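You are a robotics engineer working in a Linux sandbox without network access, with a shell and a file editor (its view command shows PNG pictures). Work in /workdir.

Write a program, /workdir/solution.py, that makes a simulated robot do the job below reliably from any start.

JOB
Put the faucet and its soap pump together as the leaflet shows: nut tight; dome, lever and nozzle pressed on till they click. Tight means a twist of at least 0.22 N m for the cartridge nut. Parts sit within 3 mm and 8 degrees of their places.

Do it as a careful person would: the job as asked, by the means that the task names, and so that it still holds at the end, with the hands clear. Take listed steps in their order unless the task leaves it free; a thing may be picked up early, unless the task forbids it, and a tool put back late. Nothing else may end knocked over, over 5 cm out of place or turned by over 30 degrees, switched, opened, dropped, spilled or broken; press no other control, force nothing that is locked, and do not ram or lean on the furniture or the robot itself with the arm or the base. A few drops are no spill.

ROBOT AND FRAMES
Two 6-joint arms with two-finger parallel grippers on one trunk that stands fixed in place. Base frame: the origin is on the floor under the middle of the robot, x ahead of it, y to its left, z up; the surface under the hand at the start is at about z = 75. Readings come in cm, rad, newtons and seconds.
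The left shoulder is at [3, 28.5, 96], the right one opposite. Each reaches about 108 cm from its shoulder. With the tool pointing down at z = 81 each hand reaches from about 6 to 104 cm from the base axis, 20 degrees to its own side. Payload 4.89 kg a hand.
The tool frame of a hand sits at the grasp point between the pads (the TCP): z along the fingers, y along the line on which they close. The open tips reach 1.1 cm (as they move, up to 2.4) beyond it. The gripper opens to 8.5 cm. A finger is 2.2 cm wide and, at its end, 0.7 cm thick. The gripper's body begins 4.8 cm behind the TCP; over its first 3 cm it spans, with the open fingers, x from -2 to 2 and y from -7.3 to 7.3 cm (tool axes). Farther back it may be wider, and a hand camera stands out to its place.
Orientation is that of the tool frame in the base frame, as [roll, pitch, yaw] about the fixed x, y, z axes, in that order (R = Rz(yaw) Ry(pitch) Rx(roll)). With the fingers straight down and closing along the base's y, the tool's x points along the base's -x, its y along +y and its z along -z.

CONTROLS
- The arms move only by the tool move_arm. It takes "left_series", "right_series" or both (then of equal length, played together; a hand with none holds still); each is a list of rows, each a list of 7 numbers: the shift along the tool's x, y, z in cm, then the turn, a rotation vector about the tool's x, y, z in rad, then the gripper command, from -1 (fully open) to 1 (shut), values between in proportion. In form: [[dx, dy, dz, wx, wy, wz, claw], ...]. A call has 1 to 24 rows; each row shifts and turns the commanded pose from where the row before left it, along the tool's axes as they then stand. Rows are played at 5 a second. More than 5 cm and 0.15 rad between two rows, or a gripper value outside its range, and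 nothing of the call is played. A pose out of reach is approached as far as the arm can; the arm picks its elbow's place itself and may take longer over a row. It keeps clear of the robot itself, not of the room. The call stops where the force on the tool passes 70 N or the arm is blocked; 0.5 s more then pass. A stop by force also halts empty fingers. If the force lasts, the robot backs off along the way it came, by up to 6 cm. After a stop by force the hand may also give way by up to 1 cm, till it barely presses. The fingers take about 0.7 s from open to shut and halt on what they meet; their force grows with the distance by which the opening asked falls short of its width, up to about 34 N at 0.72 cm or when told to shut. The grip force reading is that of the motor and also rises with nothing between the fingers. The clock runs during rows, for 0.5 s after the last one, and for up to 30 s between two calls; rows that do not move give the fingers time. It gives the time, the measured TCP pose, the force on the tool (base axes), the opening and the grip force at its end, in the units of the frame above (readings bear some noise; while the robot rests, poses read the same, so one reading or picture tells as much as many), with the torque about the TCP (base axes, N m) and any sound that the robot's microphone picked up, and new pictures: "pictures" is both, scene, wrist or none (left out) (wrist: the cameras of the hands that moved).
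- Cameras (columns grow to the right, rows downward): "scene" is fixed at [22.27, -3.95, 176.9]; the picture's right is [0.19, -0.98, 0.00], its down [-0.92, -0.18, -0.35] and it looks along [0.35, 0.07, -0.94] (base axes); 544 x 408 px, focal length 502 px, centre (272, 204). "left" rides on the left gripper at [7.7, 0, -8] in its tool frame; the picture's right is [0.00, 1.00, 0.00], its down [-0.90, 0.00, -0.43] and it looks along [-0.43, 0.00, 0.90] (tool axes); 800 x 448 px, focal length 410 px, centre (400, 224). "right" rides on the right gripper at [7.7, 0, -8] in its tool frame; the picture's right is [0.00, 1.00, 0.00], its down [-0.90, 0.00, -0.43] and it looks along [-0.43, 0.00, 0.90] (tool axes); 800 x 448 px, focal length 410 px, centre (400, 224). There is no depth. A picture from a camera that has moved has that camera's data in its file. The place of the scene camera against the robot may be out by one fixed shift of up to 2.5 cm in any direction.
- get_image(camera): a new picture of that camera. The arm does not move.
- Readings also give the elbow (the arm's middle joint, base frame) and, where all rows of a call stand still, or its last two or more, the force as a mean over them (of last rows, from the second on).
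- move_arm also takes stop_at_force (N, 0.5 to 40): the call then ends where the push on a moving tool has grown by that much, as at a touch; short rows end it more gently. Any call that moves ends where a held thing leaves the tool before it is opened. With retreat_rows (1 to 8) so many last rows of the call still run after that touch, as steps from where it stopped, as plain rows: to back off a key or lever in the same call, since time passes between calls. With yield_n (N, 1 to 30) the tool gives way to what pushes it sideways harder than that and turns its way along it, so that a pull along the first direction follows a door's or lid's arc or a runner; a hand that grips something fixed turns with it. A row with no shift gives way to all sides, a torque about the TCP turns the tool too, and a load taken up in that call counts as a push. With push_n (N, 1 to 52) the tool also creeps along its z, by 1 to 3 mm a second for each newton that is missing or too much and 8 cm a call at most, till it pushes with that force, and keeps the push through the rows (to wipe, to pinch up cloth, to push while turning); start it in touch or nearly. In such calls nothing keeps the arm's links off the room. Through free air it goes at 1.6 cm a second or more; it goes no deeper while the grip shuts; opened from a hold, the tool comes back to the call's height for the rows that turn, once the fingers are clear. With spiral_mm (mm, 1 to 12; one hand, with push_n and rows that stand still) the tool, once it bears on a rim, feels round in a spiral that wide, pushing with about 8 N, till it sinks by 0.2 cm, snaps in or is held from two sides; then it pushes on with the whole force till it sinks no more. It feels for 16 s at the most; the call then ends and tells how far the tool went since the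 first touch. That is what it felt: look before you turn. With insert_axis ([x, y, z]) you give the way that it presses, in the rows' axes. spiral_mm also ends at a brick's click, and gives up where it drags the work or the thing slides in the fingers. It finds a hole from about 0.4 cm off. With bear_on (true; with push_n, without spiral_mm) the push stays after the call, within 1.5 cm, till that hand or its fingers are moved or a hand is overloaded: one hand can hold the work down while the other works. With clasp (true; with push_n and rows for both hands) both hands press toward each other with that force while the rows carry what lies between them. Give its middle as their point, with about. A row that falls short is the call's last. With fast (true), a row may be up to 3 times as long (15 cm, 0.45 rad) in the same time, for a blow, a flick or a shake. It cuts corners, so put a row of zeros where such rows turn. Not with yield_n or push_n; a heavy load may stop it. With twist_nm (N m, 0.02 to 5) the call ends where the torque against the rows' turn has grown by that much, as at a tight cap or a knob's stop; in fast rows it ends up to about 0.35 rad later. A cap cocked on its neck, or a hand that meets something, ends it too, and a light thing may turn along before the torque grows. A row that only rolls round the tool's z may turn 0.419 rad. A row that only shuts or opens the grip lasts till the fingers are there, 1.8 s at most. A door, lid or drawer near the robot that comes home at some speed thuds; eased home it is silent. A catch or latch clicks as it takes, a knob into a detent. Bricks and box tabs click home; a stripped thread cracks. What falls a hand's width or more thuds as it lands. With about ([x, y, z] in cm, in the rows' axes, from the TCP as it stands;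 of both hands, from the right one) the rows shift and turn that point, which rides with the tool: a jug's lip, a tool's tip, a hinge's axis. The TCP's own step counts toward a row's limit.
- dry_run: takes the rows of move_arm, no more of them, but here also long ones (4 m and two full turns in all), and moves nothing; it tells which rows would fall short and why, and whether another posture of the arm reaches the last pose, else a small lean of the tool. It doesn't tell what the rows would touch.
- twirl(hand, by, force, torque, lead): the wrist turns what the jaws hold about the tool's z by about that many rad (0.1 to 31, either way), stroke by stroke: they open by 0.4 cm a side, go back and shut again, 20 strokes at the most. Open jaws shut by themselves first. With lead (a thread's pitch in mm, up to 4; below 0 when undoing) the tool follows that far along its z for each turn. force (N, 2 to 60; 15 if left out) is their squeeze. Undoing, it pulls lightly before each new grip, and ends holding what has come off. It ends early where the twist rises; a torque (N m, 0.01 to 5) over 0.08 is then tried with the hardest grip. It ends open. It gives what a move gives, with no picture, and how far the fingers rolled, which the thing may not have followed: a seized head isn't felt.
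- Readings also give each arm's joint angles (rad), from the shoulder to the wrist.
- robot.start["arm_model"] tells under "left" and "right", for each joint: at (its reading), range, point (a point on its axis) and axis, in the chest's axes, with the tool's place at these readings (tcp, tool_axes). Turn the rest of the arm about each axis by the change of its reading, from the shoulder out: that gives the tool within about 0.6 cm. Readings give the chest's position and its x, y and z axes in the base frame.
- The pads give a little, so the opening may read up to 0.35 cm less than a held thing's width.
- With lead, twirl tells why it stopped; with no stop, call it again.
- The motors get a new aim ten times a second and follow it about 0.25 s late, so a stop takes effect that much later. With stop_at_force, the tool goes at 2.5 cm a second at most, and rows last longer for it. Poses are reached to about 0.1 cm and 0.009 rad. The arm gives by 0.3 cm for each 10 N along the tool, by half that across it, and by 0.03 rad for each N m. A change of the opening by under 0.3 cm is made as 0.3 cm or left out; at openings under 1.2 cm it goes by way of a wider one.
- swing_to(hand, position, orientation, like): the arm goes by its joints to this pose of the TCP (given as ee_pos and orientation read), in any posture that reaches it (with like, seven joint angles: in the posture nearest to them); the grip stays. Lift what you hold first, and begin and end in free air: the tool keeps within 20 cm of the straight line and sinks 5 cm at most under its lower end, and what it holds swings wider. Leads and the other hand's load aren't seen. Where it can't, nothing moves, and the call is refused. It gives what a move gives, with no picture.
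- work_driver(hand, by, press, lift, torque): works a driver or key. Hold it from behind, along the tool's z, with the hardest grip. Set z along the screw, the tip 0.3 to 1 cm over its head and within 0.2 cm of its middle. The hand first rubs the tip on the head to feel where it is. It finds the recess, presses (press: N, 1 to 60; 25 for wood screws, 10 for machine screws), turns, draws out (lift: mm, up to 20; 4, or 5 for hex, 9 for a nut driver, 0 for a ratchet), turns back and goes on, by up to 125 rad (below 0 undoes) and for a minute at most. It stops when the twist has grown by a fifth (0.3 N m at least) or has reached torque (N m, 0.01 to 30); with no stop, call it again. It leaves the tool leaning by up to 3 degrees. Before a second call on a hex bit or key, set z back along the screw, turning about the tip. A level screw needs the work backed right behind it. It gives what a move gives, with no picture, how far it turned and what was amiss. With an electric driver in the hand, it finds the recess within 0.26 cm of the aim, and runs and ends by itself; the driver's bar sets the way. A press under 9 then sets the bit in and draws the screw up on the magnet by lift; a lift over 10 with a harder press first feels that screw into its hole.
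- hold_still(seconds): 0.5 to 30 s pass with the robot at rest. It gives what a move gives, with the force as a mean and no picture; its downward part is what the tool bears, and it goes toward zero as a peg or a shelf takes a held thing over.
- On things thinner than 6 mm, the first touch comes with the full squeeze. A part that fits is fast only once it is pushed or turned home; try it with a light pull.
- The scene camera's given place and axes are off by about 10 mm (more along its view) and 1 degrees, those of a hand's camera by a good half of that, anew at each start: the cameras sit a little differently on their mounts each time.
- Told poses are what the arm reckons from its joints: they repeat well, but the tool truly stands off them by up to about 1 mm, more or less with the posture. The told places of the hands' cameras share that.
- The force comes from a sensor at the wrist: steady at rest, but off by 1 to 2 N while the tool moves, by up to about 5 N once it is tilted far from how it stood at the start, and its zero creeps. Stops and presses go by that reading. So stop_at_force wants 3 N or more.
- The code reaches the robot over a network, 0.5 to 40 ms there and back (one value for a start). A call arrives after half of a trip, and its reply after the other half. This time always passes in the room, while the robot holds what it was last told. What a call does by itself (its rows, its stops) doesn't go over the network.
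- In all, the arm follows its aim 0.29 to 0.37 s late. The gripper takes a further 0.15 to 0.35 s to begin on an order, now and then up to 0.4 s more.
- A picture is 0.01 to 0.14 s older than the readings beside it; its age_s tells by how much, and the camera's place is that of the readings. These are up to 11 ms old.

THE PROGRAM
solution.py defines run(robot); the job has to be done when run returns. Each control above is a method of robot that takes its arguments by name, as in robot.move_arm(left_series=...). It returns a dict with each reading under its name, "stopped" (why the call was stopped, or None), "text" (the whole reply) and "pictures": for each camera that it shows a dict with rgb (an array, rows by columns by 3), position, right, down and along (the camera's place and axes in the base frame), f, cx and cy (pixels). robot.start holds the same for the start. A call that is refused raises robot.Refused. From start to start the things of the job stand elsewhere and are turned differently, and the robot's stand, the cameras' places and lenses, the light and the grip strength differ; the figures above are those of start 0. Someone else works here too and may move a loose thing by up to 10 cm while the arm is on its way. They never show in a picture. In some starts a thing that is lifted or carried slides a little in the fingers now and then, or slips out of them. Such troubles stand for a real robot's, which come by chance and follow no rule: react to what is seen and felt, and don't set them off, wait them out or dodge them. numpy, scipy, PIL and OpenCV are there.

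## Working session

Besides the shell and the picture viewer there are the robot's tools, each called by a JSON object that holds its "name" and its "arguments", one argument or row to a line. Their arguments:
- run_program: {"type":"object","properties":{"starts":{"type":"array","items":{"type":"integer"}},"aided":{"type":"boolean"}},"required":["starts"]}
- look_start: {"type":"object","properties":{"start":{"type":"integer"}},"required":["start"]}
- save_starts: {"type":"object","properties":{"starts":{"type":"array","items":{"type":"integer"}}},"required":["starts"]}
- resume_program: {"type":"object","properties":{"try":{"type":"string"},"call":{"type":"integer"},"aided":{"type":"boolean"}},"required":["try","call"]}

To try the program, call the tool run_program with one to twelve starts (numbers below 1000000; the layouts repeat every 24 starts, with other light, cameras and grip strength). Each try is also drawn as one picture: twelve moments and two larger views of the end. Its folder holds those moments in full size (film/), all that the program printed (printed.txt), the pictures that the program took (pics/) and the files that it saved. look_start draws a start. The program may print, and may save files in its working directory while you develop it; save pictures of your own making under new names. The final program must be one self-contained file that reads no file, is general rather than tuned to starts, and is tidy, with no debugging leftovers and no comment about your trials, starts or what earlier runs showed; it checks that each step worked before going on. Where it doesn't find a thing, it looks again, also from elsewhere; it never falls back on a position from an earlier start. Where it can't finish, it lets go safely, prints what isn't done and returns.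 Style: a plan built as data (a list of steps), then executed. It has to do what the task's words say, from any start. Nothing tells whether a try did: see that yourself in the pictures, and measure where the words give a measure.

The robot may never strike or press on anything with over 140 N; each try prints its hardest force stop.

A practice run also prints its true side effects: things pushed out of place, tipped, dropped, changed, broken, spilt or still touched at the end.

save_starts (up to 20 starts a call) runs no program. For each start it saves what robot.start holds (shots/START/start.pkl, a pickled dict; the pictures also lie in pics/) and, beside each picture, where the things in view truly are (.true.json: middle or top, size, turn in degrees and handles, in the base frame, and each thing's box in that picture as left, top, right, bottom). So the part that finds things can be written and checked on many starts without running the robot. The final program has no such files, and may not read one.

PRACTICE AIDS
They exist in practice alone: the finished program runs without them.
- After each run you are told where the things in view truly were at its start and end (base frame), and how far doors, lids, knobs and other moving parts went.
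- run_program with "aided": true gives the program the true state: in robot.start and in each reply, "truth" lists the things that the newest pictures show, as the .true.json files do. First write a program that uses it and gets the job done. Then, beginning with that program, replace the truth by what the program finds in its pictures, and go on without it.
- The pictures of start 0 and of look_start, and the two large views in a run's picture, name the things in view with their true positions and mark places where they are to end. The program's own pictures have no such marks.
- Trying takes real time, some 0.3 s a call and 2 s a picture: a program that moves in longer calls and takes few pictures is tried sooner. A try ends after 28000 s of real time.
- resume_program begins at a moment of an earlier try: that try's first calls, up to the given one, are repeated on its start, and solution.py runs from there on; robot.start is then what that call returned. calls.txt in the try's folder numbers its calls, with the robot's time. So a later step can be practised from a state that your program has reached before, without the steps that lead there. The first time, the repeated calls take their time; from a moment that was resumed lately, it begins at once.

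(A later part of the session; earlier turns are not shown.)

View /workdir/tmp/m.png

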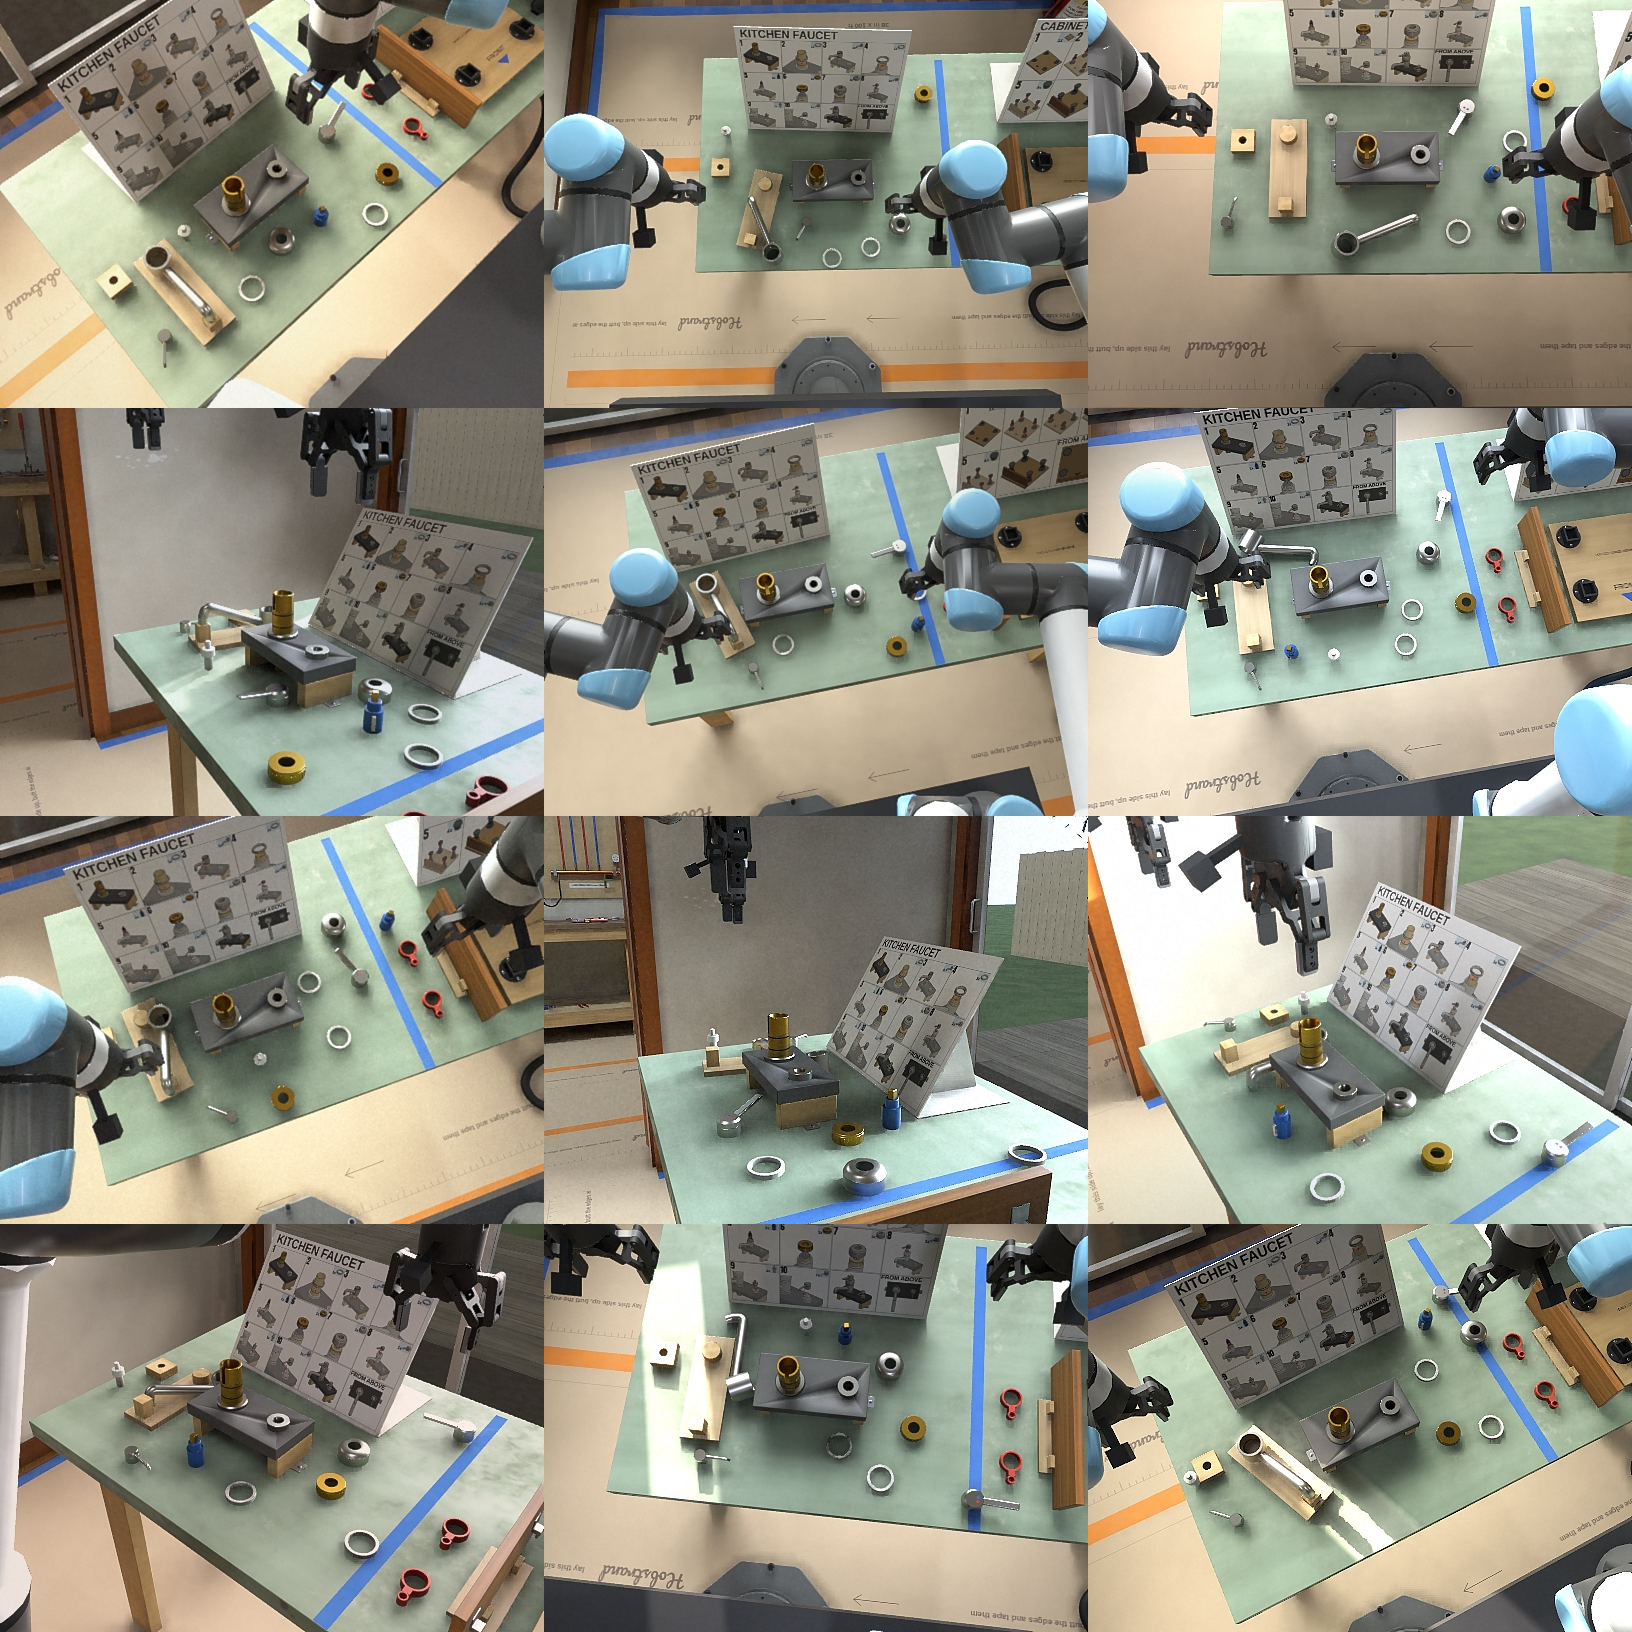

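```bash
cd /workdir; mkdir -p dev; cat > dev/lib0.py <<'E'
import numpy as np, cv2, pickle
from scipy.spatial.transform import Rotation as Rot
def rz(a): return Rot.from_euler('z',a).as_matrix()
def ry(a): return Rot.from_euler('y',a).as_matrix()
def rx(a): return Rot.from_euler('x',a).as_matrix()
DOWN=np.diag([-1.,1,-1])
CAM=np.array([7.7,0,-8.])
CAM_ALONG=np.array([-.4305,0,.9026])
class Arm:
    def __init__(s,robot,hand):
        s.r=robot; s.h=hand; s.claw=-1.; s.upd(robot.start)
    def upd(s,rep):
        s.rep=rep
        s.p=np.array(rep[s.h+'_ee_pos'],float); s.R=Rot.from_euler('xyz',rep[s.h+'_orientation']).as_matrix()
        return rep
    def rows(s,p,R,step=4.8,turn=.14,claw=None):
        rv=Rot.from_matrix(s.R.T@R).as_rotvec()
        n=max(1,int(np.ceil(max(np.linalg.norm(p-s.p)/step,np.linalg.norm(rv)/turn))))
        out=[];Rc=s.R.copy();d=(p-s.p)/n
        for i in range(n):
            out.append([*(Rc.T@d),*(rv/n),s.claw if claw is None else claw]); Rc=Rc@Rot.from_rotvec(rv/n).as_matrix()
        return out
    def play(s,rows,**k):
        k.setdefault('pictures','none')
        for i in range(0,len(rows),24):
            rep=s.upd(s.r.move_arm(**{s.h+'_series':[[float(x) for x in r] for r in rows[i:i+24]]},**k))
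            if rep['stopped']: print('STOPPED',rep['stopped']); break
        return rep
    def go(s,p,R=None,claw=None,step=4.8,**k):
        if claw is not None: s.claw=claw
        p=np.array(p,float); R=s.R if R is None else R
        rep=s.play(s.rows(p,R,step),**k)
        e=np.linalg.norm(s.p-p); er=np.linalg.norm(Rot.from_matrix(s.R.T@R).as_rotvec())
        if e>.3 or er>.02: print('off',s.h,p.round(1),round(e,2),round(er,3))
        return rep
    def shot(s,name):
        rep=s.r.get_image(camera=s.h); pic=rep['pictures'][s.h]
        cv2.imwrite(name+'.png',pic['rgb'][...,::-1]); 
        pickle.dump({**pic,'p':s.p,'R':s.R,'truth':rep.get('truth')},open(name+'.pkl','wb')); return pic
    def aim(s,target,dist,R):
        cam=np.array(target)-dist*(R@CAM_ALONG)
        return s.go(cam-R@CAM,R)
E
cat dev/lib0.py > solution.py; cat >> solution.py <<'E'
def run(robot):
    L=Arm(robot,'left'); A=Arm(robot,'right')
    L.go([45,45,115],DOWN)
    A.go([55,-10,115],DOWN)
    R=ry(-np.radians(30))@DOWN
    k=0
    for (x,z) in [(86,97),(81.5,89.5),(77,82)]:
        for y in ([10,-10] if k%4==0 else [-10,10]):
            A.aim([x,y,z],19,R); A.shot(f'leaf{k}'); k+=1
    print(A.rep['text'])
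    A.go(A.p+[0,0,15])
    print(robot.dry_run(right_series=[[0,0,50,0,0,0,-1]]))
E
```

```text
(no output)
```

{"name": "run_program", "arguments": {
  "starts": [1],
  "aided": true
}}

```text
start 1: the program ran to its end; ended at 14 s after 16 calls; force stops 0; side effects: none; picture: runs/004_start1/film.png
truly, at the start (base frame, cm): bearing ring middle [37.7, -14.4, 75.4], turned 147.0 degrees; bearing ring middle [38.0, -36.0, 75.4], turned -5.0 degrees; swivel spout middle [43.7, 23.7, 78.6], turned -86.0 degrees; faucet cartridge middle [63.9, -9.7, 78.2], turned 45.0 degrees; soap pump middle [70.1, 8.2, 77.9], turned -24.0 degrees; cartridge nut middle [45.0, 1.4, 75.9], turned 40.0 degrees; dome cover middle [51.1, -19.8, 76.3], turned -112.0 degrees; faucet lever middle [72.5, -29.1, 76.9], turned -142.0 degrees; pump nozzle middle [47.8, 33.2, 76.2], turned 12.0 degrees; spout rest middle [56.0, 20.5, 77.5], turned -90.0 degrees; pump block middle [62.0, 30.5, 76.0], turned -90.0 degrees; faucet leaflet middle [82.9, 0.0, 88.3], turned -90.0 degrees; kick board clip middle [58.8, -40.5, 75.7], turned -90.0 degrees; oak kick board middle [53.0, -49.9, 80.4], turned -180.0 degrees; kick board clip middle [45.8, -40.5, 75.7], turned -90.0 degrees
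truly, at the end (base frame, cm): bearing ring middle [37.7, -14.4, 75.4], turned 147.0 degrees; bearing ring middle [38.0, -36.0, 75.4], turned -5.0 degrees; swivel spout middle [43.7, 23.7, 78.6], turned -86.0 degrees; faucet cartridge middle [63.9, -9.7, 78.2], turned 45.0 degrees; soap pump middle [70.1, 8.2, 77.9], turned -24.0 degrees; cartridge nut middle [45.0, 1.4, 75.9], turned 40.0 degrees; dome cover middle [51.1, -19.8, 76.3], turned -112.0 degrees; pump nozzle middle [47.8, 33.2, 76.2], turned 12.0 degrees; faucet leaflet middle [82.9, 0.0, 88.3], turned -90.0 degrees; kick board clip middle [58.8, -40.5, 75.7], turned -90.0 degrees; spout rest middle [56.0, 20.5, 77.5], turned -90.0 degrees; pump block middle [62.0, 30.5, 76.0], turned -90.0 degrees
]
left_torque: [-0.03, -0.06, 0.01]
left_grip_width: 8.53
left_finger_force: 0.1
left_joint angles: [-0.426, -0.297, 0.0, 1.801, 1.506, 1.571, -0.426]
left_elbow: [-4.99, 36.19, 136.71]
right_ee_pos: [71.9, -9.96, 89.76]
right_orientation: [3.14, 0.526, 3.142]
right_force: [0.1, 0.0, -0.4]
right_torque: [0.02, 0.03, -0.02]
right_grip_width: 8.53
right_finger_force: 0.0
right_joint angles: [0.321, 0.571, 0.0, 1.723, 2.796, 1.73, 0.281]
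right_elbow: [27.49, -34.1, 131.8]
right joints allow a turn about the tool's z of: [2.793, -3.316]
chest position: [0.0, 0.01, 96.0]
chest axes: [[1.0, -0.0001, 0.0], [0.0001, 1.0, 0.0], [0.0, 0.0, 1.0]]
{'stopped': None, 'text': 'every row is in reach', 'every row is in reach': '', 'truth': [{'name': 'bearing ring', 'centre': [37.7, -14.4, 75.4], 'size': [5.0, 5.0, 0.8], 'yaw': 147.0, 'tilt': 0, 'foot_top_z': [75.0, 75.8]}, {'name': 'bearing ring', 'centre': [38.0, -36.0, 75.4], 'size': [5.0, 5.0, 0.8], 'yaw': -5.0, 'tilt': 0, 'foot_top_z': [75.0, 75.8]}, {'name': 'swivel spout', 'centre': [43.7, 23.7, 78.6], 'size': [5.0, 19.7, 8.4], 'yaw': -86.0, 'tilt': 19, 'foot_top_z': [71.3, 85.8]}, {'name': 'faucet cartridge', 'centre': [63.9, -9.7, 78.2], 'size': [3.0, 3.3, 6.5], 'yaw': 45.0, 'tilt': 0, 'foot_top_z': [75.0, 81.5]}, {'name': 'soap pump', 'centre': [70.1, 8.2, 77.9], 'size': [2.6, 2.5, 5.8], 'yaw': -24.0, 'tilt': 0, 'foot_top_z': [75.0, 80.8]}, {'name': 'cartridge nut', 'centre': [45.0, 1.4, 75.9], 'size': [4.7, 4.7, 1.8], 'yaw': 40.0, 'tilt': 0, 'foot_top_z': [75.0, 76.8]}, {'name': 'dome cover', 'centre': [51.1, -19.8, 76.3], 'size': [5.5, 5.5, 2.7], 'yaw': -112.0, 'tilt': 0, 'foot_top_z': [75.0, 77.7]}, {'name': 'faucet lever', 'centre': [72.5, -29.1, 76.9], 'size': [3.8, 9.9, 3.9], 'yaw': -142.0, 'tilt': 0, 'foot_top_z': [75.0, 78.9]}, {'name': 'pump nozzle', 'centre': [47.8, 33.2, 76.2], 'size': [2.5, 7.0, 2.4], 'yaw': 12.0, 'tilt': 0, 'foot_top_z': [75.0, 77.4]}, {'name': 'faucet leaflet', 'centre': [82.9, 0.0, 88.3], 'size': [42.0, 19.3, 26.5], 'yaw': -90.0, 'tilt': 0, 'foot_top_z': [75.0, 101.5]}, {'name': 'kick board clip', 'centre': [58.8, -40.5, 75.7], 'size': [4.0, 6.3, 1.4], 'yaw': -90.0, 'tilt': 0, 'foot_top_z': [75.0, 76.4]}, {'name': 'spout rest',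 'centre': [56.0, 20.5, 77.5], 'size': [8.0, 22.0, 4.9], 'yaw': -90.0, 'tilt': 0, 'foot_top_z': [75.0, 79.9]}, {'name': 'pump block', 'centre': [62.0, 30.5, 76.0], 'size': [5.0, 5.0, 2.0], 'yaw': -90.0, 'tilt': 0, 'foot_top_z': [75.0, 77.0]}], 'pictures': {}}
```

```bash
cd /workdir; ls -R runs/004_start1 | head -60; cat runs/004_start1/calls.txt | head -30; python3 -c "
import cv2,numpy as np
im=[cv2.imread(f'runs/004_start1/leaf{k}.png')[::-1,::-1] for k in range(6)]
cv2.imwrite('tmp/m.png',np.vstack([np.hstack([im[0],im[1]]),np.hstack([im[3],im[2]]),np.hstack([im[4],im[5]])]))
"
```

```text
runs/004_start1:
calls.txt
film
film.png
leaf0.pkl
leaf0.png
leaf1.pkl
leaf1.png
leaf2.pkl
leaf2.png
leaf3.pkl
leaf3.png
leaf4.pkl
leaf4.png
leaf5.pkl
leaf5.png
pics
printed.txt
solution.py

runs/004_start1/film:
00_0s.png
01_0s.png
02_5s.png
03_5s.png
04_5s.png
05_5s.png
06_11s.png
07_11s.png
08_11s.png
09_11s.png
10_14s.png
11_14s.png

runs/004_start1/pics:
000_left.json
000_left.png
000_right.json
000_right.png
000_scene.json
000_scene.png
005_right.json
005_right.png
007_right.json
007_right.png
009_right.json
009_right.png
011_right.json
011_right.png
014_right.json
014_right.png
016_right.json
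016_right.png
1 1.7 s move_arm
2 3.2 s move_arm
3 5.5 s move_arm
4 5.5 s get_image
5 7.2 s move_arm
6 7.2 s get_image
7 8.3 s move_arm
8 8.3 s get_image
9 10.0 s move_arm
10 10.0 s get_image
11 11.2 s move_arm
12 11.2 s get_image
13 12.9 s move_arm
14 12.9 s get_image
15 14.4 s move_arm
16 14.4 s dry_run
```

View /workdir/tmp/m.png

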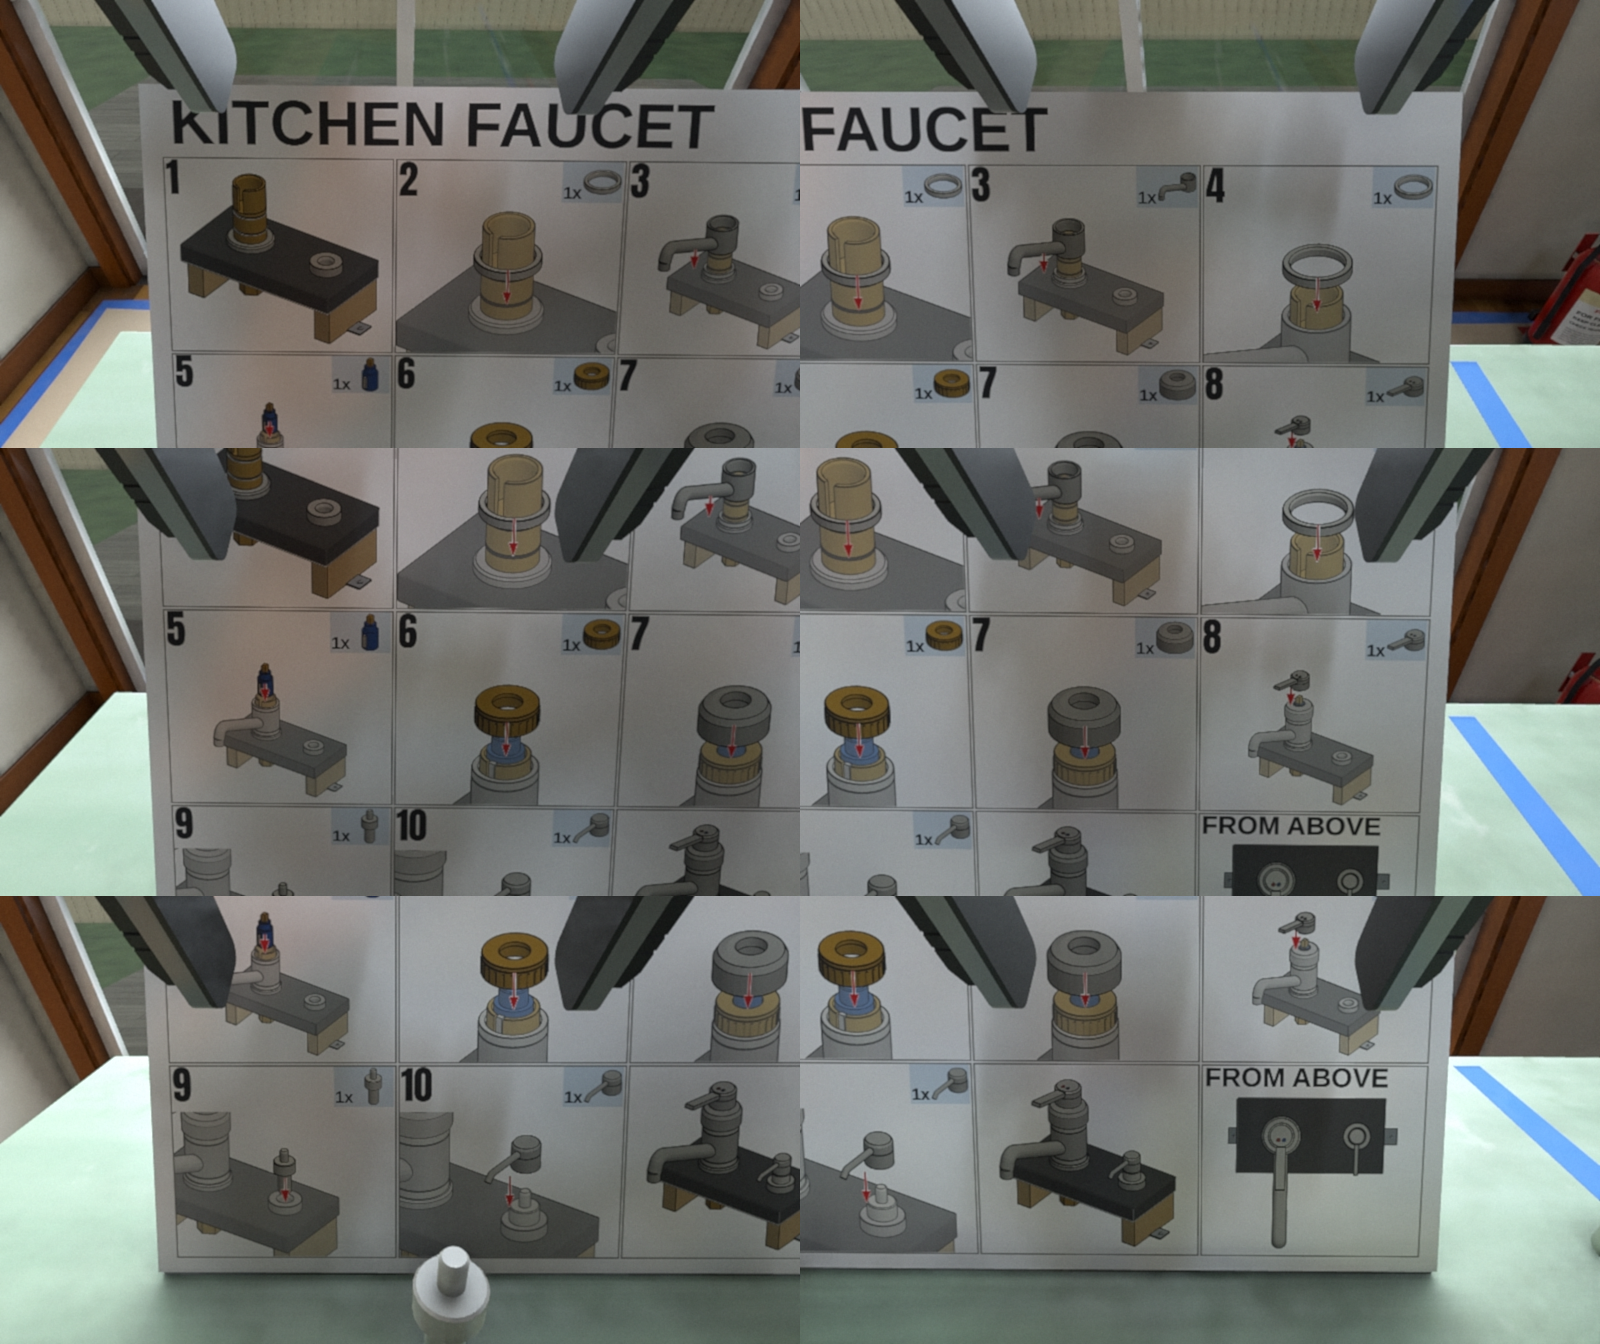

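```bash
cd /workdir; cat dev/lib0.py > solution.py; cat >> solution.py <<'E'
def camR(az,el):
    "tool rotation whose camera looks toward azimuth az, el degrees off straight down"
    return rz(np.radians(az))@ry(-np.radians(el-25.5))@DOWN
def run(robot):
    L=Arm(robot,'left'); A=Arm(robot,'right')
    L.go([40,50,115],DOWN)
    def views(arm,name,t,vs):
        for k,(az,el,d) in enumerate(vs):
            R=camR(az,el); cam=np.array(t)-d*(R@CAM_ALONG); p=cam-R@CAM
            arm.go([p[0],p[1],max(arm.p[2],p[2],100)],R)
            arm.go(p,R); arm.shot(f'{name}{k}')
            arm.go([p[0],p[1],max(p[2],100)],R)
    views(A,'deck',[57,-1,84],[(0,0,26),(0,25,26),(0,60,26),(60,25,26),(-60,25,26),(70,60,30)])
    views(A,'body',[56,4,88],[(0,0,16),(0,30,17),(0,70,18)])
    views(A,'cart',[63.9,-9.7,78.2],[(80,0,24),(80,45,20),(45,45,20)])
    views(A,'lever',[72.5,-29.1,76.9],[(0,0,18),(0,50,18),(80,50,18),(-60,50,18)])
    views(A,'dome',[51.1,-19.8,76.3],[(0,0,18),(0,55,18)])
    views(A,'ring',[37.7,-14.4,75.4],[(0,0,17),(0,45,17)])
    views(A,'nut',[45,1.4,75.9],[(0,0,22),(0,45,18)])
    A.go([45,-40,115],DOWN)
    views(L,'spout',[43.7,23.7,78.6],[(0,0,24),(0,45,26),(-85,50,24),(70,45,24)])
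    views(L,'nozzle',[47.8,33.2,76.2],[(0,0,18),(0,45,18),(-80,50,18)])
    views(L,'pump',[70.1,8.2,77.9],[(-30,20,22),(-50,45,22)])
E
```

```text
(no output)
```

{"name": "run_program", "arguments": {
  "starts": [1],
  "aided": true
}}

```text
start 1: the program ran to its end; ended at 157 s after 126 calls; force stops 0; side effects: none; picture: runs/005_start1/film.png
truly, at the start (base frame, cm): bearing ring middle [37.7, -14.4, 75.4], turned 147.0 degrees; bearing ring middle [38.0, -36.0, 75.4], turned -5.0 degrees; swivel spout middle [43.7, 23.7, 78.6], turned -86.0 degrees; faucet cartridge middle [63.9, -9.7, 78.2], turned 45.0 degrees; soap pump middle [70.1, 8.2, 77.9], turned -24.0 degrees; cartridge nut middle [45.0, 1.4, 75.9], turned 40.0 degrees; dome cover middle [51.1, -19.8, 76.3], turned -112.0 degrees; faucet lever middle [72.5, -29.1, 76.9], turned -142.0 degrees; pump nozzle middle [47.8, 33.2, 76.2], turned 12.0 degrees; spout rest middle [56.0, 20.5, 77.5], turned -90.0 degrees; pump block middle [62.0, 30.5, 76.0], turned -90.0 degrees; faucet leaflet middle [82.9, 0.0, 88.3], turned -90.0 degrees; kick board clip middle [58.8, -40.5, 75.7], turned -90.0 degrees; oak kick board middle [53.0, -49.9, 80.4], turned -180.0 degrees; kick board clip middle [45.8, -40.5, 75.7], turned -90.0 degrees
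truly, at the end (base frame, cm): bearing ring middle [37.7, -14.4, 75.4], turned 147.0 degrees; bearing ring middle [38.0, -36.0, 75.4], turned -5.0 degrees; swivel spout middle [43.7, 23.7, 78.6], turned -86.0 degrees; faucet cartridge middle [63.9, -9.7, 78.2], turned 45.0 degrees; soap pump middle [70.1, 8.2, 77.9], turned -24.0 degrees; cartridge nut middle [45.0, 1.4, 75.9], turned 40.0 degrees; dome cover middle [51.1, -19.8, 76.3], turned -112.0 degrees; faucet lever middle [72.5, -29.1, 76.9], turned -142.0 degrees; pump nozzle middle [47.8, 33.2, 76.2], turned 12.0 degrees; faucet leaflet middle [82.9, 0.0, 88.3], turned -90.0 degrees; spout rest middle [56.0, 20.5, 77.5], turned -90.0 degrees; pump block middle [62.0, 30.5, 76.0], turned -90.0 degrees; oak kick board middle [53.0, -49.9, 80.4], turned -180.0 degrees; kick board clip middle [45.8, -40.5, 75.7], turned -90.0 degrees; board rest middle [53.0, -49.2, 76.3], turned 180.0 degrees; kick board clip middle [58.8, -40.5, 75.7], turned -90.0 degrees
```

```bash
cd /workdir; cat runs/005_start1/printed.txt; cat > dev/mont.py <<'E'
import cv2,numpy as np,sys
def mont(ims,cols,out='/workdir/tmp/m.png'):
    h=max(i.shape[0] for i in ims); w=max(i.shape[1] for i in ims)
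    ims=[cv2.copyMakeBorder(i,0,h-i.shape[0],0,w-i.shape[1],cv2.BORDER_CONSTANT) for i in ims]
    while len(ims)%cols: ims.append(np.zeros_like(ims[0]))
    cv2.imwrite(out,np.vstack([np.hstack(ims[r:r+cols]) for r in range(0,len(ims),cols)]))
E
python3 -c "
import sys; sys.path.insert(0,'dev')
from mont import *
d='runs/005_start1/'
mont([cv2.imread(d+f'deck{k}.png')[::-1,::-1] for k in range(6)],2)
def c(n,w=130,s=1.5): return cv2.resize(cv2.imread(d+n+'.png')[::-1,::-1][224-w:224+w,400-w:400+w],None,fx=s,fy=s,interpolation=cv2.INTER_CUBIC)
mont([c(n) for n in 'body0 body1 body2 cart0 cart1 cart2 lever0 lever1 lever2 lever3 dome0 dome1'.split()],4,'tmp/m2.png')
mont([c(n) for n in 'ring0 ring1 nut0 nut1 nozzle0 nozzle1 nozzle2 pump0 pump1'.split()],4,'tmp/m3.png')
mont([cv2.imread(d+f'spout{k}.png')[::-1,::-1] for k in range(4)],2,'tmp/m4.png')
"
```

```text
(no output)
```

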